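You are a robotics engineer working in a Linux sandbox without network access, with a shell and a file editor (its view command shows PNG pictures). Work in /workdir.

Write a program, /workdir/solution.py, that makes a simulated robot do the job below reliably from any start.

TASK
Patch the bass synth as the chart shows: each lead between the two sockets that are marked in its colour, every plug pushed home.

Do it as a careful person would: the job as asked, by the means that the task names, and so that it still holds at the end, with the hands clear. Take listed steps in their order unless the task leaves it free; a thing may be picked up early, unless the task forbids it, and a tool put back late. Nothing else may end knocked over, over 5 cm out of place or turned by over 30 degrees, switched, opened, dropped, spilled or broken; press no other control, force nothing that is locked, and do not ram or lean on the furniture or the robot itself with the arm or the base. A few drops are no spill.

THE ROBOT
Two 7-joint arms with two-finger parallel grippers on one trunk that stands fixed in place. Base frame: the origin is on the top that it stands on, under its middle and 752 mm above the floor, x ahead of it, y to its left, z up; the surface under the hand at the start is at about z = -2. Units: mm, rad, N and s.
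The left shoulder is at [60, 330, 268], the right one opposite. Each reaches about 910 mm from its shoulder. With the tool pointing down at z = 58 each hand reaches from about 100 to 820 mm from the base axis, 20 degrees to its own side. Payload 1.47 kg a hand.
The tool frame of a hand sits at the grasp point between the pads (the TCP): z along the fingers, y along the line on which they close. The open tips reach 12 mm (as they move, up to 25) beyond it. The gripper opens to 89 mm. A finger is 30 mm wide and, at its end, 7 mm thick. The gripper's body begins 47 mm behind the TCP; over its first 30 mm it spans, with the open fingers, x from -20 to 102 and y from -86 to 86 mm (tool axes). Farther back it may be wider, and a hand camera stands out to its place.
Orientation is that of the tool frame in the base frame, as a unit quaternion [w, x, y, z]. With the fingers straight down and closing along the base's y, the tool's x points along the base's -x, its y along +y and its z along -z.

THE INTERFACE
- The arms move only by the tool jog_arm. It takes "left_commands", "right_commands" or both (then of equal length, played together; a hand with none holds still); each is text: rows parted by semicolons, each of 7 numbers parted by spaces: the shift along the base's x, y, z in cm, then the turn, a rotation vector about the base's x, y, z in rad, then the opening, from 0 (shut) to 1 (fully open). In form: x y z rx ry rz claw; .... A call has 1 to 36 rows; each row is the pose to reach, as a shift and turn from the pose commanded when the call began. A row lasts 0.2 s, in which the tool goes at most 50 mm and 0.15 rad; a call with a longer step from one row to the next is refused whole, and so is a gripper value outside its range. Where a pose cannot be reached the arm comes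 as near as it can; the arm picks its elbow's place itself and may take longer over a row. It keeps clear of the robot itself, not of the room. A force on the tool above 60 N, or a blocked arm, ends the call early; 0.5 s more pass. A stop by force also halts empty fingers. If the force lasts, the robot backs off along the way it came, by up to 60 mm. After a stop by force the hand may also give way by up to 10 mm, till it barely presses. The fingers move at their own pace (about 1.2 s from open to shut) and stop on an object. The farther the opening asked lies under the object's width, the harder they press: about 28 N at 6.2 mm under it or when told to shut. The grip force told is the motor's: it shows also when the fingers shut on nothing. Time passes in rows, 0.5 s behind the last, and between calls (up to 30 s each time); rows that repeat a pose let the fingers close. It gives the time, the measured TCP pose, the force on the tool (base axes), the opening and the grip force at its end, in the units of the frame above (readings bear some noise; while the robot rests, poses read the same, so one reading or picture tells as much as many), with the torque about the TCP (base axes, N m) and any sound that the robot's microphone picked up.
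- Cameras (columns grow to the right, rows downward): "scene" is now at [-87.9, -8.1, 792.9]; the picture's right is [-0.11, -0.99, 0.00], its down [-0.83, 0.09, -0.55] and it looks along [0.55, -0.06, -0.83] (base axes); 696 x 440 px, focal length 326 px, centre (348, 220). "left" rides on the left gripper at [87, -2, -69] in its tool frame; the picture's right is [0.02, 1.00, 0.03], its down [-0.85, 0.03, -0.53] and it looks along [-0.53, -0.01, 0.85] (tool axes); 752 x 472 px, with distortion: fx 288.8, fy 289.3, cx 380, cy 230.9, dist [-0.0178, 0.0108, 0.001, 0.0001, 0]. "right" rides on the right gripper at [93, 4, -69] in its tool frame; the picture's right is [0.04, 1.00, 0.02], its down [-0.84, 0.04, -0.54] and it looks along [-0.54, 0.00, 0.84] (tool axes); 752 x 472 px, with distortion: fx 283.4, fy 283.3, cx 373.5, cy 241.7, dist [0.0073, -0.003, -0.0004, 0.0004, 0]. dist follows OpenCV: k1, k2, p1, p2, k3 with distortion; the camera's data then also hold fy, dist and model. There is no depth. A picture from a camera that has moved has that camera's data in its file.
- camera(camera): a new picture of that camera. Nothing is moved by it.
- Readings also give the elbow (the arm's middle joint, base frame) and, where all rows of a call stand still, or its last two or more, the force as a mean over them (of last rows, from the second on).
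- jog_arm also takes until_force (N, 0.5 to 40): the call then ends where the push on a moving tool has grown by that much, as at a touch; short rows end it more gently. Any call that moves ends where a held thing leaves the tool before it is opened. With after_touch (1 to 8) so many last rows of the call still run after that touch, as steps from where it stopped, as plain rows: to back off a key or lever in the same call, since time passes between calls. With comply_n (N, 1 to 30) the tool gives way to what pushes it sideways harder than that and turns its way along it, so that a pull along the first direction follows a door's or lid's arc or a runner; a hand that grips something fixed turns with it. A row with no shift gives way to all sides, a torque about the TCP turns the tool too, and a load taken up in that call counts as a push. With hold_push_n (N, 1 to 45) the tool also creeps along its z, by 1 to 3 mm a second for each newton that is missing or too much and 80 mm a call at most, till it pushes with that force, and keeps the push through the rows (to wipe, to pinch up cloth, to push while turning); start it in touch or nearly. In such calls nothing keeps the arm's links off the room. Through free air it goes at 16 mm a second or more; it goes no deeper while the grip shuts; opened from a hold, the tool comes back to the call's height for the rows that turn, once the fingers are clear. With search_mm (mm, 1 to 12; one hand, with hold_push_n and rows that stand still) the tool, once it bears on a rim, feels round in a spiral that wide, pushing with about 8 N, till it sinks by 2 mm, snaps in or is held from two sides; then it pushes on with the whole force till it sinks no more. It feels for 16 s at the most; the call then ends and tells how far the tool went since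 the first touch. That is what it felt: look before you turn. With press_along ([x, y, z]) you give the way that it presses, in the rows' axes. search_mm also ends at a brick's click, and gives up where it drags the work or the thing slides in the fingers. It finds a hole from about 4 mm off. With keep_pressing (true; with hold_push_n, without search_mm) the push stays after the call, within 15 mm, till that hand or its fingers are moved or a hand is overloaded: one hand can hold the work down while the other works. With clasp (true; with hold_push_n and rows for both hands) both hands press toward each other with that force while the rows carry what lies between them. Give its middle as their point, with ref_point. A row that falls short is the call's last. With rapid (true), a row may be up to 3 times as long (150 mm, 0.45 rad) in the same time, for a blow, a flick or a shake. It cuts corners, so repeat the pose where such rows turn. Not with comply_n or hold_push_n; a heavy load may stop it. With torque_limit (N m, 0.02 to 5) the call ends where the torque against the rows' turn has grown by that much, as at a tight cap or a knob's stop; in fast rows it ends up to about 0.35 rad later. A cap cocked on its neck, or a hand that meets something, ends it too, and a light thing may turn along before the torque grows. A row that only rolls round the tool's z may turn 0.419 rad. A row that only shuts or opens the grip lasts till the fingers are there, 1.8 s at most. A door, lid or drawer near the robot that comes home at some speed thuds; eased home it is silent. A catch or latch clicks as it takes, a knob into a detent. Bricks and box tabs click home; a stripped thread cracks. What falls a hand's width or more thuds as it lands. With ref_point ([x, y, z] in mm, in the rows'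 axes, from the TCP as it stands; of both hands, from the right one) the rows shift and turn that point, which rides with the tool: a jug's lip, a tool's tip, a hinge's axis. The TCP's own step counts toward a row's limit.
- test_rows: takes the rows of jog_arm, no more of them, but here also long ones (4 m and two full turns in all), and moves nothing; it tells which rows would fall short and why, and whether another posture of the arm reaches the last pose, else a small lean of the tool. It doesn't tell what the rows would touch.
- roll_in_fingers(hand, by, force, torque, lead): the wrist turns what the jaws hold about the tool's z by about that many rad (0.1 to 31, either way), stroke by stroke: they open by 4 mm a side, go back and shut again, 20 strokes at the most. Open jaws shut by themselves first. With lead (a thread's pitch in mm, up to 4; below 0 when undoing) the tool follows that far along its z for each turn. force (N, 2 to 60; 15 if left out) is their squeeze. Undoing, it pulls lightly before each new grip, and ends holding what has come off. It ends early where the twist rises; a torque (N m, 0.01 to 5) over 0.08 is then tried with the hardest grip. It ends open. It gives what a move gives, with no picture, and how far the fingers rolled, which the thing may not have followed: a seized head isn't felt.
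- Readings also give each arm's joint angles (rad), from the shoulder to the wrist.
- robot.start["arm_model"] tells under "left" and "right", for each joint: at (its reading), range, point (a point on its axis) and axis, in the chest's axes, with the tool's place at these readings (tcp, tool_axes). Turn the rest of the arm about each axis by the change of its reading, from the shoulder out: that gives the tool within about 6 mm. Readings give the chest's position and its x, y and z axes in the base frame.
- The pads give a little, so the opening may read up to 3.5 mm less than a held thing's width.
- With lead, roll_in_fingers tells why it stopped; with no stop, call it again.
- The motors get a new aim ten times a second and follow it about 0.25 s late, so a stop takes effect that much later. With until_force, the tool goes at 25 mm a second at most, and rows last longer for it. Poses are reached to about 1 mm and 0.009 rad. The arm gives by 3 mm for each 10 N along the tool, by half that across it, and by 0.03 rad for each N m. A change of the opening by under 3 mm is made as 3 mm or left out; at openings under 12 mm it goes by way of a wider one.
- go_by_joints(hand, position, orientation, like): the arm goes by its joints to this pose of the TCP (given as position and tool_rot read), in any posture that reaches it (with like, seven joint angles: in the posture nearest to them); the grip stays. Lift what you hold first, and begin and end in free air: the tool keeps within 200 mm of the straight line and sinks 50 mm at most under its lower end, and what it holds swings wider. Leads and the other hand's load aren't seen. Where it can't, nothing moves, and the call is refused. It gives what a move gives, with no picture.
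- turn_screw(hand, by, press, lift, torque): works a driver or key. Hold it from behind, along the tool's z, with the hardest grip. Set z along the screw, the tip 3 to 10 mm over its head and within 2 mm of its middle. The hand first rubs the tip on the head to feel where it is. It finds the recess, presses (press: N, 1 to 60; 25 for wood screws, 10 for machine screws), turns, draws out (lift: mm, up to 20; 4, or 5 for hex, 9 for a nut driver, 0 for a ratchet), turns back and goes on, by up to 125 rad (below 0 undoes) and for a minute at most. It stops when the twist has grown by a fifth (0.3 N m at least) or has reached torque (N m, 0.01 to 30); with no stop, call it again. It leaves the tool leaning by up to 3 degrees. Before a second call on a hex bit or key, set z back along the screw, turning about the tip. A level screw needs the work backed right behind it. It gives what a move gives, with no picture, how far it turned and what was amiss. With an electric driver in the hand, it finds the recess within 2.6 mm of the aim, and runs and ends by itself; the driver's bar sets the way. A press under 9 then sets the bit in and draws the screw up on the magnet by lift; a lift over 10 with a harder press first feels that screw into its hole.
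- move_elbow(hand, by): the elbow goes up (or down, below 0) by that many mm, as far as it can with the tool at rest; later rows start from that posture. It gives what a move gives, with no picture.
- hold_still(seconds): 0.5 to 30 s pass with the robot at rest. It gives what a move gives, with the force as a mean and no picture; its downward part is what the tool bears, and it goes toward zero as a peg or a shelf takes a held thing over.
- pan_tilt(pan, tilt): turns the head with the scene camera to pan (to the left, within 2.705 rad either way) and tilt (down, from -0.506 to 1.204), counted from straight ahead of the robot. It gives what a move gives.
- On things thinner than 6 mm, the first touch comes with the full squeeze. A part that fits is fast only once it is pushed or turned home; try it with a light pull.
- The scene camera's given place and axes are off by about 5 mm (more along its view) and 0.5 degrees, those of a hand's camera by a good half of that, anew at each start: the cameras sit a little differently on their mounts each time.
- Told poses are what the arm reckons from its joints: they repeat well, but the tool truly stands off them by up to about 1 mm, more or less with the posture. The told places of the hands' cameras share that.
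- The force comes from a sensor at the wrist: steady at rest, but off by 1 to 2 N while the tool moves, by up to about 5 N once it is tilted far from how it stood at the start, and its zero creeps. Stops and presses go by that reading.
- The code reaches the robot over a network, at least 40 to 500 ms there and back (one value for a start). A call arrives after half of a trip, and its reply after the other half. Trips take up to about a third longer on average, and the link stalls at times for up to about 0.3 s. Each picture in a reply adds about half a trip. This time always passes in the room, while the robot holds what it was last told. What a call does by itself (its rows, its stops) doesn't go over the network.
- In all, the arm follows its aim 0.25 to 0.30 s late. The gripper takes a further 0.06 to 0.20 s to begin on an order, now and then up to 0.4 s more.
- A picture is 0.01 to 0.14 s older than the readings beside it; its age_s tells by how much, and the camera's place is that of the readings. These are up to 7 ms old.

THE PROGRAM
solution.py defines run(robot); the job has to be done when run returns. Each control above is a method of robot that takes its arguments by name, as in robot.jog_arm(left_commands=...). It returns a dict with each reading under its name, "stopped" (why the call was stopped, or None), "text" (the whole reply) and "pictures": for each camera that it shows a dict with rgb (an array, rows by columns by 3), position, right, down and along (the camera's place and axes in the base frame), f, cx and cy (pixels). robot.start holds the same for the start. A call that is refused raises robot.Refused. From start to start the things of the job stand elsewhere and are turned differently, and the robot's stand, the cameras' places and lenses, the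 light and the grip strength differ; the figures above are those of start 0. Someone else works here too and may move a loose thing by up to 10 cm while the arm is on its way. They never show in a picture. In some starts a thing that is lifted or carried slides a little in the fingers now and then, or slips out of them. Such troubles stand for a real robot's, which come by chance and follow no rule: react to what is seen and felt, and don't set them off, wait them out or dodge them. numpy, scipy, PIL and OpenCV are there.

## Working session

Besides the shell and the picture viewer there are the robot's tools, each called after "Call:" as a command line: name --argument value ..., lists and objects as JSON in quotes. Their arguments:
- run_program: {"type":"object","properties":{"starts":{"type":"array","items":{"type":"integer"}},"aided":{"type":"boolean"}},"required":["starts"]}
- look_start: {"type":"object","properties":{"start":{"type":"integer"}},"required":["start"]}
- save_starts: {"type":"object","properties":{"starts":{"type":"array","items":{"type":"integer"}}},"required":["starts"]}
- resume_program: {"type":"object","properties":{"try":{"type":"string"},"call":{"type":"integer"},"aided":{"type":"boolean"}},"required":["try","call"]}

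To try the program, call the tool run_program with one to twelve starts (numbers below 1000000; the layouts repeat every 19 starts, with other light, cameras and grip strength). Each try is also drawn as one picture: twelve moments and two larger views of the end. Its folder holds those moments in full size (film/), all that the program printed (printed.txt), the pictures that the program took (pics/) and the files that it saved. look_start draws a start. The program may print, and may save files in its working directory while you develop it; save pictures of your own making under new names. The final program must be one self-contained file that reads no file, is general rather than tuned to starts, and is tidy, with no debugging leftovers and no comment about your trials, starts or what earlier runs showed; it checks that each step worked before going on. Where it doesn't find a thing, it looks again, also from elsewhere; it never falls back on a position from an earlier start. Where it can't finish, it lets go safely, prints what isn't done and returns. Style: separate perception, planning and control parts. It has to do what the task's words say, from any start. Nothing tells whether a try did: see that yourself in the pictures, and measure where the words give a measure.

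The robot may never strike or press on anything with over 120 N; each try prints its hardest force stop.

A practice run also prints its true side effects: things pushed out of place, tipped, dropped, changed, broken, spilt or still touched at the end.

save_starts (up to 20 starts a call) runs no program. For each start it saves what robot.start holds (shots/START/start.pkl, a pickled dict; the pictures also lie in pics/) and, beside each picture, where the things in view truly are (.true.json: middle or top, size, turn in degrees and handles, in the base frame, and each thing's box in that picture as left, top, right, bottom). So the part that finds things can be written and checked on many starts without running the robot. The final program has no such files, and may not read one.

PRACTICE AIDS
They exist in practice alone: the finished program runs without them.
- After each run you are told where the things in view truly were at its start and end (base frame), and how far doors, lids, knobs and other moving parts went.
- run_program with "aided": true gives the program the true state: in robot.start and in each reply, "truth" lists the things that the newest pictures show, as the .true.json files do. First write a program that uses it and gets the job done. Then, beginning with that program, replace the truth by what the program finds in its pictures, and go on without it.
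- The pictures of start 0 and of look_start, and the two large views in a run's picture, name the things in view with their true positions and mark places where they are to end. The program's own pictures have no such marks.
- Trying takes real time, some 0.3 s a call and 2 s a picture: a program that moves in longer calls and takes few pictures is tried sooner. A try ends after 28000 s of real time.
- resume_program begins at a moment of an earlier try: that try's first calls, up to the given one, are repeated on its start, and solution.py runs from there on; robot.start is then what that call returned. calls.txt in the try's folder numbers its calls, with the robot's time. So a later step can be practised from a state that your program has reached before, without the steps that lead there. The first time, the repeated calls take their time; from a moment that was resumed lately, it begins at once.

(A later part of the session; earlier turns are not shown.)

Call:
run_program --starts '[191,192,196,198,199,202,203,204,205,206,207,208]' --aided true

```text
start 191: the program ran to its end; ended at 1811 s after 769 calls; force stops 0; side effects: none; picture: runs/017_start191/film.png
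truly, at the start (base frame, mm): red patch lead middle [496.0, -439.0, -6.0]; red jack plug middle [377.0, -389.0, -2.0], turned -124.0 degrees; red jack plug middle [400.0, -356.0, -2.0], turned -125.0 degrees; yellow patch lead middle [512.0, -193.0, -6.0]; yellow jack plug middle [386.0, -225.0, -2.0], turned -88.0 degrees; yellow jack plug middle [385.0, -184.0, -2.0], turned -89.0 degrees; green patch lead middle [523.0, -294.0, -6.0]; green jack plug middle [395.0, -302.0, -2.0], turned -98.0 degrees; green jack plug middle [400.0, -262.0, -2.0], turned -99.0 degrees; blue patch lead middle [355.0, 409.0, -6.0]; blue jack plug middle [385.0, 284.0, -2.0], turned 2.0 degrees; blue jack plug middle [345.0, 282.0, -2.0], turned 1.0 degrees; orange patch lead middle [436.0, 420.0, -6.0]; orange jack plug middle [461.0, 293.0, -2.0], turned 0.0 degrees; orange jack plug middle [421.0, 293.0, -2.0], turned -2.0 degrees; purple patch lead middle [559.0, 393.0, -6.0]
truly, at the end (base frame, mm): red patch lead middle [525.0, -21.0, 161.0]; red jack plug middle [498.0, 39.0, 57.0], turned 29.0 degrees; red jack plug middle [478.0, -78.0, 57.0], turned -51.0 degrees; yellow patch lead middle [590.0, -67.0, 79.0]; yellow jack plug middle [535.0, -87.0, 57.0], turned -51.0 degrees; yellow jack plug middle [548.0, -10.0, 57.0], turned 34.0 degrees; green patch lead middle [537.0, 53.0, 172.0]; green jack plug middle [561.0, 68.0, 57.0], turned 23.0 degrees; green jack plug middle [492.0, 0.0, 57.0], turned -50.0 degrees; blue patch lead middle [560.0, 144.0, 179.0]; blue jack plug middle [512.0, 117.0, 57.0], turned -54.0 degrees; blue jack plug middle [575.0, 146.0, 57.0], turned -97.0 degrees; orange patch lead middle [523.0, 157.0, 93.0]; orange jack plug middle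 [568.0, 107.0, 57.0], turned -104.0 degrees; orange jack plug middle [505.0, 78.0, 57.0], turned 3.0 degrees; purple patch lead middle [541.0, -2.0, 100.0]
All leads are patched.
real 3807 s, cpu 60 s

start 192: the program did not end by itself; ended at 82 s after 43 calls; force stops 0; side effects: synth yellow lead a is still touched; picture: runs/017_start192/film.png
truly, at the start (base frame, mm): red patch lead middle [632.0, -335.0, -2.0]; red jack plug middle [507.0, -357.0, 2.0], turned -92.0 degrees; red jack plug middle [508.0, -316.0, 2.0], turned -93.0 degrees; yellow patch lead middle [579.0, -130.0, 6.0]; yellow jack plug middle [463.0, -183.0, 2.0], turned -76.0 degrees; yellow jack plug middle [454.0, -145.0, 2.0], turned -76.0 degrees; green patch lead middle [547.0, -247.0, -2.0]; green jack plug middle [425.0, -286.0, 2.0], turned -84.0 degrees; green jack plug middle [421.0, -244.0, 2.0], turned -86.0 degrees; blue patch lead middle [355.0, 400.0, -2.0]; blue jack plug middle [379.0, 275.0, 2.0], turned -1.0 degrees; blue jack plug middle [337.0, 275.0, 2.0], turned -3.0 degrees; orange patch lead middle [428.0, 443.0, -2.0]; orange jack plug middle [451.0, 318.0, 2.0], turned -2.0 degrees; orange jack plug middle [409.0, 319.0, 2.0], turned -3.0 degrees; purple patch lead middle [596.0, 445.0, -2.0]
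truly, at the end (base frame, mm): red patch lead middle [632.0, -335.0, -2.0]; red jack plug middle [507.0, -357.0, 2.0], turned -92.0 degrees; red jack plug middle [508.0, -316.0, 2.0], turned -93.0 degrees; yellow patch lead middle [573.0, -140.0, 48.0]; yellow jack plug middle [462.0, -182.0, 126.0], turned -74.0 degrees; yellow jack plug middle [451.0, -137.0, 2.0], turned -82.0 degrees; green patch lead middle [547.0, -247.0, -2.0]; green jack plug middle [425.0, -286.0, 2.0], turned -84.0 degrees; green jack plug middle [421.0, -244.0, 2.0], turned -86.0 degrees; blue patch lead middle [355.0, 400.0, -2.0]; blue jack plug middle [379.0, 275.0, 2.0], turned -1.0 degrees; blue jack plug middle [337.0, 275.0, 2.0], turned -3.0 degrees; orange patch lead middle [428.0, 443.0, -2.0]; orange jack plug middle [451.0, 318.0, 2.0], turned -2.0 degrees; orange jack plug middle [409.0, 319.0, 2.0], turned -3.0 degrees; purple patch lead middle [596.0, 445.0, -2.0]

start 196: the program ran to its end; ended at 1514 s after 699 calls; force stops 0; side effects: synth orange lead b was dropped, not set down; picture: runs/017_start196/film.png
truly, at the start (base frame, mm): red patch lead middle [469.0, -263.0, -2.0]; red jack plug middle [357.0, -331.0, 1.0], turned -70.0 degrees; red jack plug middle [343.0, -291.0, 1.0], turned -71.0 degrees; yellow patch lead middle [529.0, -124.0, -3.0]; yellow jack plug middle [403.0, -156.0, 1.0], turned -87.0 degrees; yellow jack plug middle [400.0, -113.0, 1.0], turned -90.0 degrees; green patch lead middle [519.0, -184.0, -2.0]; green jack plug middle [398.0, -233.0, 1.0], turned -80.0 degrees; green jack plug middle [391.0, -192.0, 1.0], turned -80.0 degrees; blue patch lead middle [269.0, 518.0, -3.0]; blue jack plug middle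 [330.0, 403.0, 1.0], turned 17.0 degrees; blue jack plug middle [290.0, 390.0, 1.0], turned 14.0 degrees; orange patch lead middle [378.0, 492.0, -3.0]; orange jack plug middle [414.0, 366.0, 1.0], turned 4.0 degrees; orange jack plug middle [371.0, 362.0, 1.0], turned 2.0 degrees; purple patch lead middle [510.0, 491.0, -3.0]
truly, at the end (base frame, mm): red patch lead middle [466.0, 23.0, 97.0]; red jack plug middle [490.0, -4.0, 63.0], turned -25.0 degrees; red jack plug middle [447.0, 113.0, 63.0], turned 40.0 degrees; yellow patch lead middle [585.0, 60.0, 86.0]; yellow jack plug middle [546.0, 17.0, 63.0], turned -20.0 degrees; yellow jack plug middle [517.0, 95.0, 63.0], turned 56.0 degrees; green patch lead middle [502.0, 127.0, 176.0]; green jack plug middle [488.0, 172.0, 63.0], turned 48.0 degrees; green jack plug middle [461.0, 74.0, 63.0], turned -23.0 degrees; blue patch lead middle [269.0, 518.0, -3.0]; blue jack plug middle [330.0, 403.0, 1.0], turned 17.0 degrees; blue jack plug middle [290.0, 390.0, 1.0], turned 14.0 degrees; orange patch lead middle [461.0, -37.0, 78.0]; orange jack plug middle [564.0, 94.0, 66.0], turned -101.0 degrees; orange jack plug middle [481.0, -168.0, 2.0], turned 111.0 degrees; purple patch lead middle [523.0, 59.0, 187.0]
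Not patched: orange, blue.
real 3680 s, cpu 89 s

start 198: the program ran to its end; ended at 3071 s after 1265 calls; force stops 2, the hardest at 69 N; side effects: none; picture: runs/017_start198/film.png
truly, at the start (base frame, mm): red patch lead middle [549.0, -287.0, 3.0]; red jack plug middle [420.0, -290.0, 6.0], turned -101.0 degrees; red jack plug middle [428.0, -249.0, 6.0], turned -103.0 degrees; yellow patch lead middle [575.0, -89.0, 3.0]; yellow jack plug middle [447.0, -98.0, 6.0], turned -98.0 degrees; yellow jack plug middle [453.0, -57.0, 6.0], turned -100.0 degrees; green patch lead middle [543.0, -166.0, 3.0]; green jack plug middle [416.0, -186.0, 6.0], turned -93.0 degrees; green jack plug middle [419.0, -144.0, 6.0], turned -95.0 degrees; blue patch lead middle [368.0, 547.0, 2.0]; blue jack plug middle [373.0, 419.0, 6.0], turned -9.0 degrees; blue jack plug middle [331.0, 425.0, 6.0], turned -12.0 degrees; orange patch lead middle [417.0, 537.0, 5.0]; orange jack plug middle [452.0, 414.0, 6.0], turned 4.0 degrees; orange jack plug middle [412.0, 411.0, 6.0], turned 4.0 degrees; purple patch lead middle [622.0, 493.0, 3.0]
truly, at the end (base frame, mm): red patch lead middle [499.0, 92.0, 161.0]; red jack plug middle [463.0, 152.0, 64.0], turned 36.0 degrees; red jack plug middle [446.0, 38.0, 64.0], turned -54.0 degrees; yellow patch lead middle [475.0, -360.0, 4.0]; yellow jack plug middle [358.0, -241.0, 7.0], turned -139.0 degrees; yellow jack plug middle [618.0, -275.0, 6.0], turned 126.0 degrees; green patch lead middle [504.0, 212.0, 93.0]; green jack plug middle [523.0, 182.0, 64.0], turned 22.0 degrees; green jack plug middle [457.0, 114.0, 64.0], turned 14.0 degrees; blue patch lead middle [491.0, 298.0, 136.0]; blue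 jack plug middle [534.0, 258.0, 65.0], turned -100.0 degrees; blue jack plug middle [473.0, 228.0, 64.0], turned -23.0 degrees; orange patch lead middle [508.0, 259.0, 89.0]; orange jack plug middle [529.0, 220.0, 64.0], turned -112.0 degrees; orange jack plug middle [468.0, 190.0, 64.0], turned -32.0 degrees; purple patch lead middle [461.0, 118.0, 78.0]
Not patched: yellow, purple.
real 7060 s, cpu 103 s

start 199: the program ran to its end; ended at 2431 s after 1102 calls; force stops 0; side effects: none; picture: runs/017_start199/film.png
truly, at the start (base frame, mm): red patch lead middle [425.0, -356.0, 0.0]; red jack plug middle [313.0, -419.0, 3.0], turned -69.0 degrees; red jack plug middle [298.0, -382.0, 3.0], turned -69.0 degrees; yellow patch lead middle [506.0, -272.0, 1.0]; yellow jack plug middle [381.0, -236.0, 3.0], turned -121.0 degrees; yellow jack plug middle [402.0, -200.0, 3.0], turned -122.0 degrees; green patch lead middle [520.0, -319.0, 1.0]; green jack plug middle [392.0, -328.0, 3.0], turned -98.0 degrees; green jack plug middle [396.0, -290.0, 3.0], turned -96.0 degrees; blue patch lead middle [350.0, 341.0, 0.0]; blue jack plug middle [401.0, 223.0, 3.0], turned 12.0 degrees; blue jack plug middle [360.0, 214.0, 3.0], turned 9.0 degrees; orange patch lead middle [471.0, 388.0, 0.0]; orange jack plug middle [484.0, 260.0, 3.0], turned -6.0 degrees; orange jack plug middle [443.0, 264.0, 3.0], turned -8.0 degrees; purple patch lead middle [553.0, 380.0, 0.0]
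truly, at the end (base frame, mm): red patch lead middle [502.0, -100.0, 99.0]; red jack plug middle [503.0, -129.0, 63.0], turned -21.0 degrees; red jack plug middle [522.0, -12.0, 63.0], turned 16.0 degrees; yellow patch lead middle [442.0, -372.0, 17.0]; yellow jack plug middle [349.0, -282.0, 3.0], turned -99.0 degrees; yellow jack plug middle [568.0, -310.0, 3.0], turned 114.0 degrees; green patch lead middle [520.0, -43.0, 89.0]; green jack plug middle [515.0, -51.0, 63.0], turned -39.0 degrees; green jack plug middle [584.0, 18.0, 63.0], turned 11.0 degrees; blue patch lead middle [586.0, 84.0, 186.0]; blue jack plug middle [534.0, 66.0, 63.0], turned -54.0 degrees; blue jack plug middle [597.0, 96.0, 63.0], turned -84.0 degrees; orange patch lead middle [576.0, 45.0, 187.0]; orange jack plug middle [528.0, 27.0, 63.0], turned -54.0 degrees; orange jack plug middle [591.0, 57.0, 63.0], turned -89.0 degrees; purple patch lead middle [564.0, -40.0, 99.0]
Not patched: yellow.
real 4869 s, cpu 90 s

start 202: the program ran to its end; ended at 1805 s after 785 calls; force stops 0; side effects: none; picture: runs/017_start202/film.png
truly, at the start (base frame, mm): red patch lead middle [442.0, -427.0, -5.0]; red jack plug middle [317.0, -386.0, -1.0], turned -119.0 degrees; red jack plug middle [336.0, -351.0, -1.0], turned -120.0 degrees; yellow patch lead middle [545.0, -226.0, -5.0]; yellow jack plug middle [414.0, -237.0, -1.0], turned -96.0 degrees; yellow jack plug middle [418.0, -196.0, -1.0], turned -97.0 degrees; green patch lead middle [505.0, -289.0, -4.0]; green jack plug middle [375.0, -308.0, -1.0], turned -93.0 degrees; green jack plug middle [377.0, -267.0, -1.0], turned -93.0 degrees; blue patch lead middle [359.0, 388.0, -5.0]; blue jack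 plug middle [395.0, 261.0, -1.0], turned 5.0 degrees; blue jack plug middle [355.0, 258.0, -1.0], turned 4.0 degrees; orange patch lead middle [457.0, 412.0, -5.0]; orange jack plug middle [475.0, 281.0, -1.0], turned -3.0 degrees; orange jack plug middle [434.0, 283.0, -1.0], turned -4.0 degrees; purple patch lead middle [634.0, 411.0, -5.0]
truly, at the end (base frame, mm): red patch lead middle [586.0, -62.0, 132.0]; red jack plug middle [532.0, 8.0, 63.0], turned 40.0 degrees; red jack plug middle [518.0, -120.0, 63.0], turned -62.0 degrees; yellow patch lead middle [602.0, -122.0, 87.0]; yellow jack plug middle [579.0, -127.0, 68.0], turned -51.0 degrees; yellow jack plug middle [589.0, -42.0, 63.0], turned 33.0 degrees; green patch lead middle [613.0, -35.0, 130.0]; green jack plug middle [598.0, 43.0, 63.0], turned 30.0 degrees; green jack plug middle [527.0, -35.0, 63.0], turned -54.0 degrees; blue patch lead middle [594.0, 115.0, 189.0]; blue jack plug middle [541.0, 93.0, 63.0], turned -51.0 degrees; blue jack plug middle [608.0, 129.0, 63.0], turned -85.0 degrees; orange patch lead middle [588.0, 73.0, 190.0]; orange jack plug middle [537.0, 50.0, 63.0], turned -51.0 degrees; orange jack plug middle [603.0, 86.0, 63.0], turned -84.0 degrees; purple patch lead middle [567.0, -29.0, 94.0]
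All leads are patched.
real 3795 s, cpu 64 s

start 203: the program ran to its end; ended at 1731 s after 884 calls; force stops 0; side effects: none; picture: runs/017_start203/film.png
truly, at the start (base frame, mm): red patch lead middle [534.0, -420.0, 3.0]; red jack plug middle [424.0, -484.0, 6.0], turned -72.0 degrees; red jack plug middle [411.0, -445.0, 6.0], turned -73.0 degrees; yellow patch lead middle [625.0, -306.0, 4.0]; yellow jack plug middle [499.0, -309.0, 6.0], turned -106.0 degrees; yellow jack plug middle [507.0, -249.0, 6.0], turned -113.0 degrees; green patch lead middle [530.0, -316.0, 4.0]; green jack plug middle [404.0, -333.0, 6.0], turned -92.0 degrees; green jack plug middle [406.0, -293.0, 6.0], turned -93.0 degrees; blue patch lead middle [347.0, 316.0, 3.0]; blue jack plug middle [387.0, 195.0, 6.0], turned 6.0 degrees; blue jack plug middle [346.0, 191.0, 6.0], turned 5.0 degrees; orange patch lead middle [415.0, 324.0, 3.0]; orange jack plug middle [455.0, 203.0, 6.0], turned 6.0 degrees; orange jack plug middle [414.0, 198.0, 6.0], turned 5.0 degrees; purple patch lead middle [490.0, 336.0, 4.0]
truly, at the end (base frame, mm): red patch lead middle [543.0, -96.0, 96.0]; red jack plug middle [553.0, -115.0, 62.0], turned -30.0 degrees; red jack plug middle [514.0, -11.0, 62.0], turned 30.0 degrees; yellow patch lead middle [633.0, -50.0, 164.0]; yellow jack plug middle [577.0, -26.0, 63.0], turned 43.0 degrees; yellow jack plug middle [604.0, -96.0, 62.0], turned -24.0 degrees; green patch lead middle [567.0, -4.0, 173.0]; green jack plug middle [551.0, 43.0, 62.0], turned 47.0 degrees; green jack plug middle [527.0, -46.0, 62.0], turned -5.0 degrees; blue patch lead middle [533.0, 94.0, 181.0]; blue jack plug middle [487.0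, 59.0, 62.0], turned -22.0 degrees; blue jack plug middle [524.0, 113.0, 62.0], turned -75.0 degrees; orange patch lead middle [543.0, 61.0, 182.0]; orange jack plug middle [500.0, 24.0, 62.0], turned -22.0 degrees; orange jack plug middle [537.0, 78.0, 62.0], turned -59.0 degrees; purple patch lead middle [577.0, -58.0, 184.0]
All leads are patched.
real 3657 s, cpu 51 s

start 204: the program did not end by itself; ended at 48 s after 31 calls; force stops 0; side effects: none; picture: runs/017_start204/film.png
truly, at the start (base frame, mm): red patch lead middle [455.0, -397.0, 2.0]; red jack plug middle [329.0, -369.0, 6.0], turned -114.0 degrees; red jack plug middle [346.0, -331.0, 6.0], turned -116.0 degrees; yellow patch lead middle [577.0, -183.0, 4.0]; yellow jack plug middle [451.0, -208.0, 6.0], turned -91.0 degrees; yellow jack plug middle [452.0, -167.0, 6.0], turned -92.0 degrees; green patch lead middle [487.0, -165.0, 2.0]; green jack plug middle [363.0, -198.0, 6.0], turned -87.0 degrees; green jack plug middle [361.0, -156.0, 6.0], turned -88.0 degrees; blue patch lead middle [368.0, 459.0, 2.0]; blue jack plug middle [380.0, 331.0, 6.0], turned -7.0 degrees; blue jack plug middle [338.0, 336.0, 6.0], turned -8.0 degrees; orange patch lead middle [437.0, 436.0, 3.0]; orange jack plug middle [461.0, 310.0, 6.0], turned -1.0 degrees; orange jack plug middle [420.0, 311.0, 6.0], turned -2.0 degrees; purple patch lead middle [570.0, 447.0, 2.0]
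truly, at the end (base frame, mm): red patch lead middle [455.0, -397.0, 2.0]; red jack plug middle [329.0, -369.0, 6.0], turned -114.0 degrees; red jack plug middle [346.0, -331.0, 6.0], turned -116.0 degrees; yellow patch lead middle [577.0, -183.0, 4.0]; yellow jack plug middle [451.0, -208.0, 6.0], turned -91.0 degrees; yellow jack plug middle [452.0, -167.0, 6.0], turned -92.0 degrees; green patch lead middle [487.0, -165.0, 2.0]; green jack plug middle [363.0, -198.0, 6.0], turned -87.0 degrees; green jack plug middle [361.0, -156.0, 6.0], turned -88.0 degrees; blue patch lead middle [368.0, 459.0, 2.0]; blue jack plug middle [380.0, 331.0, 6.0], turned -7.0 degrees; blue jack plug middle [338.0, 336.0, 6.0], turned -8.0 degrees; orange patch lead middle [437.0, 436.0, 3.0]; orange jack plug middle [461.0, 310.0, 6.0], turned -1.0 degrees; orange jack plug middle [420.0, 311.0, 6.0], turned -2.0 degrees; purple patch lead middle [570.0, 447.0, 2.0]

start 205: the program ran to its end; ended at 1823 s after 976 calls; force stops 0; side effects: none; picture: runs/017_start205/film.png
truly, at the start (base frame, mm): red patch lead middle [538.0, -371.0, -2.0]; red jack plug middle [434.0, -445.0, 0.0], turned -68.0 degrees; red jack plug middle [418.0, -407.0, 0.0], turned -68.0 degrees; yellow patch lead middle [512.0, -244.0, -4.0]; yellow jack plug middle [386.0, -259.0, 0.0], turned -95.0 degrees; yellow jack plug middle [389.0, -218.0, 0.0], turned -97.0 degrees; green patch lead middle [553.0, -308.0, -2.0]; green jack plug middle [434.0, -354.0, 0.0], turned -81.0 degrees; green jack plug middle [428.0, -314.0, 0.0], turned -81.0 degrees; blue patch lead middle [301.0, 295.0, -4.0]; blue jack plug middle [361.0, 182.0, 0.0], turned 16.0 degrees;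 blue jack plug middle [320.0, 171.0, 0.0], turned 14.0 degrees; orange patch lead middle [398.0, 362.0, -4.0]; orange jack plug middle [435.0, 240.0, 0.0], turned 5.0 degrees; orange jack plug middle [393.0, 236.0, 0.0], turned 3.0 degrees; purple patch lead middle [549.0, 352.0, -4.0]
truly, at the end (base frame, mm): red patch lead middle [532.0, -91.0, 89.0]; red jack plug middle [537.0, -114.0, 56.0], turned -40.0 degrees; red jack plug middle [530.0, -1.0, 56.0], turned 9.0 degrees; yellow patch lead middle [642.0, -76.0, 78.0]; yellow jack plug middle [592.0, -110.0, 56.0], turned -39.0 degrees; yellow jack plug middle [587.0, -35.0, 56.0], turned 45.0 degrees; green patch lead middle [547.0, -45.0, 94.0]; green jack plug middle [532.0, -39.0, 56.0], turned -47.0 degrees; green jack plug middle [582.0, 40.0, 56.0], turned 16.0 degrees; blue patch lead middle [558.0, 116.0, 177.0]; blue jack plug middle [525.0, 73.0, 56.0], turned -41.0 degrees; blue jack plug middle [577.0, 114.0, 56.0], turned -84.0 degrees; orange patch lead middle [576.0, 60.0, 177.0]; orange jack plug middle [528.0, 36.0, 56.0], turned -37.0 degrees; orange jack plug middle [579.0, 77.0, 56.0], turned -84.0 degrees; purple patch lead middle [597.0, -59.0, 170.0]
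All leads are patched.
real 3984 s, cpu 70 s

start 206: the program ran to its end; ended at 1641 s after 741 calls; force stops 0; side effects: none; picture: runs/017_start206/film.png
truly, at the start (base frame, mm): red patch lead middle [420.0, -547.0, -6.0]; red jack plug middle [295.0, -570.0, -3.0], turned -91.0 degrees; red jack plug middle [295.0, -528.0, -3.0], turned -93.0 degrees; yellow patch lead middle [467.0, -369.0, -6.0]; yellow jack plug middle [343.0, -400.0, -3.0], turned -88.0 degrees; yellow jack plug middle [341.0, -357.0, -3.0], turned -91.0 degrees; green patch lead middle [439.0, -452.0, -6.0]; green jack plug middle [315.0, -485.0, -3.0], turned -87.0 degrees; green jack plug middle [313.0, -443.0, -3.0], turned -89.0 degrees; blue patch lead middle [377.0, 262.0, -6.0]; blue jack plug middle [402.0, 137.0, -3.0], turned 0.0 degrees; blue jack plug middle [361.0, 137.0, -3.0], turned -2.0 degrees; orange patch lead middle [479.0, 218.0, -7.0]; orange jack plug middle [477.0, 90.0, -3.0], turned -13.0 degrees; orange jack plug middle [436.0, 99.0, -3.0], turned -15.0 degrees; purple patch lead middle [548.0, 255.0, -4.0]
truly, at the end (base frame, mm): red patch lead middle [530.0, -201.0, 161.0]; red jack plug middle [504.0, -147.0, 54.0], turned 35.0 degrees; red jack plug middle [494.0, -260.0, 54.0], turned -49.0 degrees; yellow patch lead middle [515.0, -255.0, 75.0]; yellow jack plug middle [549.0, -265.0, 54.0], turned -50.0 degrees; yellow jack plug middle [556.0, -189.0, 54.0], turned 6.0 degrees; green patch lead middle [540.0, -207.0, 108.0]; green jack plug middle [563.0, -114.0, 54.0], turned -49.0 degrees; green jack plug middle [501.0, -184.0, 54.0], turned -49.0 degrees; blue patch lead middle [554.0, -48.0, 178.0];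 blue jack plug middle [511.0, -71.0, 54.0], turned -56.0 degrees; blue jack plug middle [570.0, -38.0, 54.0], turned -90.0 degrees; orange patch lead middle [557.0, -89.0, 177.0]; orange jack plug middle [508.0, -109.0, 54.0], turned -46.0 degrees; orange jack plug middle [566.0, -76.0, 54.0], turned -91.0 degrees; purple patch lead middle [554.0, -168.0, 100.0]
All leads are patched.
real 3493 s, cpu 60 s

start 207: the program ran to its end; ended at 1799 s after 777 calls; force stops 1, the hardest at 85 N; side effects: none; picture: runs/017_start207/film.png
truly, at the start (base frame, mm): red patch lead middle [534.0, -458.0, 1.0]; red jack plug middle [404.0, -464.0, 5.0], turned -99.0 degrees; red jack plug middle [410.0, -421.0, 5.0], turned -102.0 degrees; yellow patch lead middle [607.0, -231.0, 1.0]; yellow jack plug middle [481.0, -263.0, 5.0], turned -87.0 degrees; yellow jack plug middle [478.0, -220.0, 5.0], turned -90.0 degrees; green patch lead middle [570.0, -307.0, 2.0]; green jack plug middle [455.0, -370.0, 5.0], turned -73.0 degrees; green jack plug middle [442.0, -328.0, 5.0], turned -75.0 degrees; blue patch lead middle [324.0, 349.0, 1.0]; blue jack plug middle [374.0, 229.0, 5.0], turned 11.0 degrees; blue jack plug middle [332.0, 220.0, 5.0], turned 8.0 degrees; orange patch lead middle [409.0, 357.0, 1.0]; orange jack plug middle [448.0, 232.0, 5.0], turned 6.0 degrees; orange jack plug middle [406.0, 227.0, 5.0], turned 4.0 degrees; purple patch lead middle [560.0, 402.0, 1.0]
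truly, at the end (base frame, mm): red patch lead middle [545.0, -84.0, 102.0]; red jack plug middle [555.0, -114.0, 68.0], turned -38.0 degrees; red jack plug middle [538.0, 10.0, 68.0], turned 6.0 degrees; yellow patch lead middle [661.0, -72.0, 91.0]; yellow jack plug middle [615.0, -105.0, 68.0], turned -13.0 degrees; yellow jack plug middle [603.0, -23.0, 68.0], turned 49.0 degrees; green patch lead middle [549.0, -9.0, 92.0]; green jack plug middle [543.0, -31.0, 68.0], turned -32.0 degrees; green jack plug middle [591.0, 59.0, 68.0], turned 11.0 degrees; blue patch lead middle [579.0, 121.0, 191.0]; blue jack plug middle [526.0, 92.0, 68.0], turned -37.0 degrees; blue jack plug middle [580.0, 142.0, 68.0], turned -87.0 degrees; orange patch lead middle [595.0, 36.0, 139.0]; orange jack plug middle [532.0, 51.0, 68.0], turned -28.0 degrees; orange jack plug middle [586.0, 100.0, 68.0], turned 20.0 degrees; purple patch lead middle [595.0, -14.0, 110.0]
All leads are patched.
real 3750 s, cpu 63 s

start 208: the program ran to its end; ended at 2149 s after 1026 calls; force stops 0; side effects: none; picture: runs/017_start208/film.png
truly, at the start (base frame, mm): red patch lead middle [491.0, -263.0, 0.0]; red jack plug middle [386.0, -340.0, 2.0], turned -64.0 degrees; red jack plug middle [368.0, -305.0, 2.0], turned -64.0 degrees; yellow patch lead middle [522.0, -152.0, -2.0]; yellow jack plug middle [395.0, -182.0, 2.0], turned -88.0 degrees; yellow jack plug middle [394.0, -140.0, 2.0], turned -90.0 degrees; green patch lead middle [514.0, -221.0, 0.0]; green jack plug middle [387.0, -252.0, 2.0], turned -89.0 degrees; green jack plug middle [386.0, -210.0, 2.0], turned -91.0 degrees; blue patch lead middle [310.0, 501.0, -2.0]; blue jack plug middle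 [363.0, 381.0, 2.0], turned 12.0 degrees; blue jack plug middle [321.0, 372.0, 2.0], turned 10.0 degrees; orange patch lead middle [415.0, 472.0, -2.0]; orange jack plug middle [445.0, 345.0, 2.0], turned 2.0 degrees; orange jack plug middle [402.0, 343.0, 2.0], turned -1.0 degrees; purple patch lead middle [572.0, 475.0, -2.0]
truly, at the end (base frame, mm): red patch lead middle [450.0, 343.0, 6.0]; red jack plug middle [451.0, 447.0, 2.0], turned -119.0 degrees; red jack plug middle [380.0, 327.0, 4.0], turned -70.0 degrees; yellow patch lead middle [612.0, 0.0, 87.0]; yellow jack plug middle [565.0, -31.0, 64.0], turned -35.0 degrees; yellow jack plug middle [554.0, 51.0, 64.0], turned 45.0 degrees; green patch lead middle [521.0, 109.0, 180.0]; green jack plug middle [543.0, 133.0, 64.0], turned 32.0 degrees; green jack plug middle [495.0, 43.0, 64.0], turned -42.0 degrees; blue patch lead middle [536.0, 193.0, 185.0]; blue jack plug middle [478.0, 166.0, 64.0], turned -39.0 degrees; blue jack plug middle [532.0, 215.0, 64.0], turned -83.0 degrees; orange patch lead middle [537.0, 154.0, 187.0]; orange jack plug middle [484.0, 125.0, 64.0], turned -38.0 degrees; orange jack plug middle [537.0, 174.0, 64.0], turned -82.0 degrees; purple patch lead middle [546.0, 15.0, 189.0]
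Not patched: red.
real 4498 s, cpu 65 s
```

```bash
cd /workdir && ls && wc -l src/* && ls runs | tail -15 && nproc && free -g
```

```text
__pycache__
build.sh
chk.py
e.py
ed.py
exp
lg.py
lib.py
mk.sh
mont.py
off.py
pics
runs
seg.sh
shots
solution.py
src
src_old1
src_old2
src_old3
start0
t1.py
t10.py
t11.py
t12.py
t13.py
t14.py
t15.py
t2.py
t3.py
t4.py
t5.py
t6.py
t7.py
t8.py
t9.py
tl.py
v
  186 src/00_head.py
  140 src/10_view.py
  195 src/11_panel.py
   84 src/12_chart.py
  164 src/13_plugs.py
  244 src/20_kin.py
  201 src/21_plan.py
  185 src/30_arm.py
   78 src/40_survey.py
  293 src/50_hand.py
  189 src/60_job.py
 1959 total
016_start4
016_start5
016_start8
017_start191
017_start192
017_start196
017_start198
017_start199
017_start202
017_start203
017_start204
017_start205
017_start206
017_start207
017_start208
2
               total        used        free      shared  buff/cache   available
Mem:               3           0           2           0           0           3
Swap:              0           0           0
```

```bash
cd /workdir && cat src/00_head.py src/30_arm.py
```

```text
"""Patch the bass synth as its chart shows.

The hands first survey the panel and read the chart.  For each lead, one hand
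then picks up a plug and lifts it until the other plug hangs free.  The second
hand takes that one out of the air, feels it into its socket and pushes it home;
the first hand does the same with its own.  A last look checks all the plugs.

Units are mm, N and degrees, except for joint angles (rad).
"""
import itertools
from contextlib import suppress
from dataclasses import dataclass, field, replace

import cv2
import numpy as np
from scipy import ndimage
from scipy.linalg import block_diag
from scipy.optimize import least_squares, linear_sum_assignment
from scipy.spatial import cKDTree
from scipy.spatial.transform import Rotation

SIDES = {"left": 1, "right": -1}
HUES = {"red": 2, "orange": 24, "yellow": 46, "green": 141, "blue": 215, "purple": 270}

# Proportions of the synth and its leads at scale 1; the scale is measured.
# Panel coordinates start amid the sockets: v toward the front, u along the rows.
SOCKETS = list(itertools.product(range(2), range(7)))
SOCKET_VU = np.array([[58.0 * (row - 0.5), 40.0 * (col - 3)] for row, col in SOCKETS])
KNOB_VU = np.array([[-107.0, 55.0 * k] for k in range(-2, 3)])
RING_RADIUS, KNOB_RADIUS, KNOB_HEIGHT = 9.0, 13.0, 22.0
CASE_BACK, CASE_FRONT, CASE_HALF, CASE_HEIGHT = -152.0, 70.0, 162.0, 62.0
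CHEEK_WIDTH, CHEEK_RISE = 12.0, 4.0
PIN, BARREL, SLEEVE, BARREL_RADIUS = 30.0, 28.0, 12.0, 7.0
CORD, DETENT = 375.0, 12.0

FULL_OPENING = 89.0
FINGER_HALF = 15.0


class Setback(Exception):
    """A step did not work; the job goes on from what is seen next."""


# ------------------------------------------------------------------ geometry

X, Y, Z = np.eye(3)


def norm(v):
    return np.linalg.norm(v, axis=-1)


def unit(v):
    v = np.asarray(v, float)
    return v / np.maximum(norm(v), 1e-9)[..., None]


def turn(axis, degrees):
    return Rotation.from_rotvec(unit(axis) * np.radians(degrees)).as_matrix()


def rotvec(matrix):
    return Rotation.from_matrix(matrix).as_rotvec()


def heading(degrees):
    angle = np.radians(degrees)
    return np.stack([np.cos(angle), np.sin(angle), 0 * angle], -1)


def azimuth(v):
    return np.degrees(np.arctan2(v[..., 1], v[..., 0]))


def wrap(degrees):
    return (degrees + 180) % 360 - 180


def ramp(value, low, high):
    return np.clip((value - low) / (high - low), 0, 1)


def attitude(facing, tilt):
    """Tool axes with the camera's side toward `facing` and the fingers swung that way by `tilt`."""
    return turn(Z, facing - 180) @ turn(Y, tilt) @ np.diag([-1.0, 1.0, -1.0])


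@dataclass
class Pose:
    p: np.ndarray
    R: np.ndarray

    def shifted(self, by):
        return Pose(self.p + by, self.R)

    def to_base(self, points):
        return points @ self.R.T + self.p

    def to_local(self, points):
        return (points - self.p) @ self.R

    def toward(self, other, share):
        step = Rotation.from_rotvec(rotvec(other.R @ self.R.T) * share).as_matrix()
        return Pose(self.p + (other.p - self.p) * share, step @ self.R)


@dataclass
class Plug:
    """The middle of a plug's barrel and the direction of its pin."""
    centre: np.ndarray
    axis: np.ndarray
    quality: float = 0.0

    def to_base(self, pose):
        return Plug(pose.to_base(self.centre), pose.R @ self.axis, self.quality)

    def to_local(self, pose):
        return Plug(pose.to_local(self.centre), self.axis @ pose.R, self.quality)


@dataclass
class Synth:
    origin: np.ndarray
    yaw: float
    scale: float

    @property
    def frame(self):
        return Pose(self.origin, turn(Z, self.yaw))

    def point(self, vu, height=0.0):
        vu = np.asarray(vu, float)
        local = np.concatenate([vu, np.full(vu.shape[:-1] + (1,), height)], -1)
        return self.frame.to_base(local * self.scale)

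    def socket(self, name):
        return self.point(SOCKET_VU[SOCKETS.index(name)])

    def upright(self, name, gap):
        """A plug over the named socket, with that gap under its barrel."""
        return Plug(self.socket(name) + (gap + self.scale * BARREL / 2) * Z, -Z)

    def outside(self, points):
        """Level distance from the case's outline, negative within it."""
        local = self.frame.to_local(points)
        dv = abs(local[..., 0] - self.scale * (CASE_FRONT + CASE_BACK) / 2)
        dv = dv - self.scale * (CASE_FRONT - CASE_BACK) / 2
        return corner_distance(dv, abs(local[..., 1]) - self.scale * CASE_HALF)

    def hides(self, points, eye):
        """Whether the case stands between the points and the eye."""
        top = self.origin[2] + CHEEK_RISE * self.scale
        share = np.clip((top - points[..., 2:]) / (eye[2] - points[..., 2:]), 0, 1)
        crossed = [self.outside(points + part * share * (eye - points)) < 0 for part in (0.5, 1)]
        return (points[..., 2] < self.origin[2]) & (crossed[0] | crossed[1])


def corner_distance(a, b):
    """Signed distance from the region where two distances, square to each other, are negative."""
    return np.hypot(np.maximum(a, 0), np.maximum(b, 0)) + np.minimum(np.maximum(a, b), 0)


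def fingertip(opening):
    """How far the fingers reach beyond the TCP."""
    return 24.5 - 12.5 * (max(opening - 20, 0) / 69) ** 2


def hand_parts(opening):
    """The hand as convex blocks, each between two rectangles (x0, x1, y0, y1, z) of the tool frame."""
    half, tip = opening / 2, fingertip(opening)
    blocks = []
    for s in (1, -1):
        blocks += [
            [(-15, 15, s * half, s * (half + 7), tip), (-15, 15, s * half, s * (half + 7), tip - 40)],
            [(-9, 9, s * half, s * (half + 13), tip - 8), (-15, 15, s * half, s * (half + 14), tip - 40)],
            [(-15, 15, s * (half + 3), s * (half + 19), tip - 40), (-15, 15, s * 12, s * (half + 19), -47)],
            [(-7, 7, s * (half + 8), s * (half + 19), tip - 44), (-7, 7, s * 30, s * (66 + half / 2.2), -45)],
            [(-7, 7, s * 30, s * (66 + half / 2.2), -45), (-7, 7, s * 30, s * (52 + half / 1.3), -72)]]
    blocks += [
        [(-29, 29, -54, 54, -47), (-40, 40, -52, 52, -160)],
        [(-39, 39, -39, 55, -160), (-39, 39, -39, 55, -200)],
        [(-60, -30, -16, 16, -83), (-60, -30, -16, 16, -123)],
        [(92, 104, -17, 17, -64), (74, 117, -17, 17, -84)],
        [(74, 117, -17, 17, -84), (30, 45, -6, 6, -130)]]
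    return [np.array([[[[x, y, z] for x in (x0, x1)] for y in (y0, y1)] for x0, x1, y0, y1, z in block], float)
            for block in blocks]


# ------------------------------------------------------------------- control

class Arm:
    """Moves one arm and takes its pictures.

    `aim` is the pose last commanded, `held` the plug in the fingers, in the tool's frame;
    `force` and `moment` are what has come to act on the tool since the last tare.
    """

    TUG = 4.0

    def __init__(self, robot, side, world):
        self.robot, self.side, self.sign = robot, side, SIDES[side]
        chest = Pose(np.array(robot.start["chest position"]), np.array(robot.start["chest axes"]).T)
        self.kinematics = Kinematics(robot.start["arm_model"][side], chest)
        self.planner = PlugPlanner(side, self.kinematics, world)
        self.calibration, self.idle = Calibration(), np.zeros(6)
        self._note(robot.start)
        self.aim, self.opening, self.held, self.parked = self.pose, FULL_OPENING, None, False

    @property
    def other(self):
        return self.planner.other_arm

    def _note(self, reply):
        w, x, y, z = reply[f"{self.side}_tool_rot"]
        self.pose = Pose(np.array(reply[f"{self.side}_position"]), Rotation.from_quat([x, y, z, w]).as_matrix())
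        self.q = np.array(reply[f"{self.side}_joint angles"])
        self.load = np.r_[reply[f"{self.side}_force"], reply[f"{self.side}_moment"]]
        self.force, self.moment = np.split(self.load - self.idle, 2)
        self.width = reply[f"{self.side}_gripper_width"]

    def tare(self):
        self.idle, self.force, self.moment = self.load, np.zeros(3), np.zeros(3)

    def _call(self, control, **arguments):
        """Use one of the robot's controls; true if it ran to its end."""
        reply = control(**arguments)
        self.text = reply["text"]
        for arm in (self, self.other):
            arm._note(reply)
        for arm in (self, self.other):
            if arm.held and arm.width < 9:
                arm.held, self.aim, self.other.aim = None, self.pose, self.other.pose
                raise Setback("a plug slipped out of the fingers")
        return not (reply["stopped"] or "out of reach" in self.text)

    def _rows(self, poses):
        rows = [[*(pose.p - self.aim.p) / 10, *rotvec(pose.R @ self.aim.R.T), self.opening / FULL_OPENING]
                for pose in poses]
        return "; ".join(" ".join(f"{value:.5f}" for value in row) for row in rows)

    def distance(self, points):
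        """How far the points are from this arm and its hand, less a margin."""
        links = norm(points[..., None, :] - self.kinematics.links(self.q[None])[0]) - Kinematics.LINK_RADII
        return np.minimum(links.min(-1), cKDTree(self.pose.to_base(HAND_OUTLINE)).query(points)[0]) - 15

    def wait(self, seconds):
        self._call(self.robot.hold_still, seconds=seconds)

    def look(self):
        picture = self.robot.camera(camera=self.side)["pictures"][self.side]
        view = View(picture, self.side, self.pose, self.width)
        view.calibrate(self.calibration)
        if self.planner.world.chart:
            view.overlook(self.planner.world.chart.drawing)
        return view

    def jog(self, *poses, opening=None, step=30.0, rest=0, escorted=False, **how):
        """Go straight through the poses and stay for `rest` rows; true if nothing cut the move short.

        If escorted, and the other hand holds the same lead, that one shifts along.
        """
        if opening is not None:
            self.opening = opening
        path, self.parked = [], False
        for start, end in zip((self.aim,) + poses, poses or (self.aim,)):
            count = int(max(norm(end.p - start.p) / step, norm(rotvec(end.R @ start.R.T)) / 0.11)) + 1
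            path += [start.toward(end, (k + 1) / count) for k in range(count)]
        path += path[-1:] * rest
        for first in range(0, len(path), 36):
            parts = {self: path[first:first + 36]}
            if escorted and self.held and self.other.held:
                parts[self.other] = [self.other.aim.shifted(pose.p - self.aim.p) for pose in parts[self]]
            commands = {f"{arm.side}_commands": arm._rows(part) for arm, part in parts.items()}
            done = self._call(self.robot.jog_arm, **commands, **how)
            for arm, part in parts.items():
                arm.aim = part[-1] if done else arm.pose
            if not done:
                return False
        return True

    def move(self, *poses, **how):
        """Like jog, from free air: what the arm stands off its aim is made up for."""
        self.aim = self.pose
        return self.jog(*poses, **how)

    def ease(self, *poses, **how):
        """Like move, but slowly, and stopping at a touch or at the tug of a cord."""
        return self.move(*poses, until_force=self.TUG, **how)

    def press(self, height, force, stride):
        """Go straight down or up to that height with up to that force, giving way sideways; true if it is reached."""
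        way = np.sign(height - self.pose.p[2])
        for _ in range(25):
            before, step = self.pose.p[2], min(stride, 0.5 * (force + way * self.force[2]))
            freely = self.jog(self.aim.shifted(0.3 * self.force * [1, 1, 0] + way * step * Z), rest=1)
            if way * (self.pose.p[2] - height) > 0:
                return True
            if not freely or abs(self.pose.p[2] - before) < 0.15 and -way * self.force[2] > 0.75 * force:
                break
        return False

    def grip(self, opening):
        if opening != self.opening:
            self.jog(opening=opening)

    def rise(self, direction=Z):
        """Draw the hand out of the cords; one that has caught on it is slipped off sideways."""
        for attempt in range(10):
            clear = self.planner.world.clear_of_cords(self.pose, direction)
            if norm(clear.p - self.pose.p) < 15 or self.ease(clear, escorted=True):
                return
            slack = self.pose.shifted(-8 * direction)
            self.ease(slack, escorted=True)
            self.ease(slack.shifted(-40 * turn(Z, 110 * attempt) @ behind(slack)), escorted=True)
        raise Setback(f"the {self.side} hand is caught in the cords")

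    def swing(self, q, pose=None):
        """Go by the joints to a posture, and exactly to the pose if one is given; false if the robot can't."""
        if pose is None:
            p, R, _, _ = self.kinematics.forward(q[None])
            pose = Pose(p[0], R[0])
        x, y, z, w = Rotation.from_matrix(pose.R).as_quat().tolist()
        try:
            done = self._call(self.robot.go_by_joints, hand=self.side, position=pose.p.tolist(),
                              orientation=[w, x, y, z], like=q.tolist())
        except self.robot.Refused:
            return False
        self.aim, self.parked = self.pose, False
        return done

    def glide(self, q, pose=None, escorted=False):
        """Like swing, but gently enough for a lead in the fingers."""
        p, R, _, _ = self.kinematics.forward(np.linspace(self.q, q, 2 + int(joint_distance(self.q, q) / 0.3))[1:])
        poses, start = list(map(Pose, p, R)), self.pose
        if self.ease(*poses[:-1], pose or poses[-1], escorted=escorted):
            return True
        if "out of reach" in self.text:
            return False
        self.ease(self.pose.shifted(30 * unit(start.p - self.pose.p)), escorted=escorted)
        raise Setback("the lead has caught on something")

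    def ranked(self, courses, tied):
        """The best courses first; a hand tied by a cord must not wind it up by a long way round."""
        return sorted(courses, key=lambda c: c.cost + (0.8 if tied else 0.3) * joint_distance(c.first, self.q))

    def travel(self, courses, tether=None, **how):
        """Go to the beginning of the best of the courses that can be reached, and return that one."""
        if not self.held:
            self.rise()
        go = self.glide if self.held else self.swing
        courses = self.ranked(courses, tether or self.held and self.other.held)
        for strict, course in itertools.product((True, False), courses[:8]):
            stops = self.planner.route(self.q, course.first, tether, strict)
            if stops is not None and all(go(q, **how) for q in stops) and go(course.first, course.poses[0], **how):
                return course
        raise Setback(f"the {self.side} arm found no way")

    def park(self):
        """Draw the arm back to its own side, as far out as there is room."""
        if not self.parked:
            places = (480, 400, 320) if self.planner.world.chart else (280,)
            self.travel(self.planner.courses([
                ([Pose(np.array([320.0, out * self.sign, 340.0]), attitude(facing, 0))], -out / 300, None)
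                for out in places for facing in range(0, 360, 60)]))
            self.parked = True


def both_arms(robot, world):
    left, right = (Arm(robot, side, world) for side in SIDES)
    left.planner.other_arm, right.planner.other_arm = right, left
    return [left, right]
```

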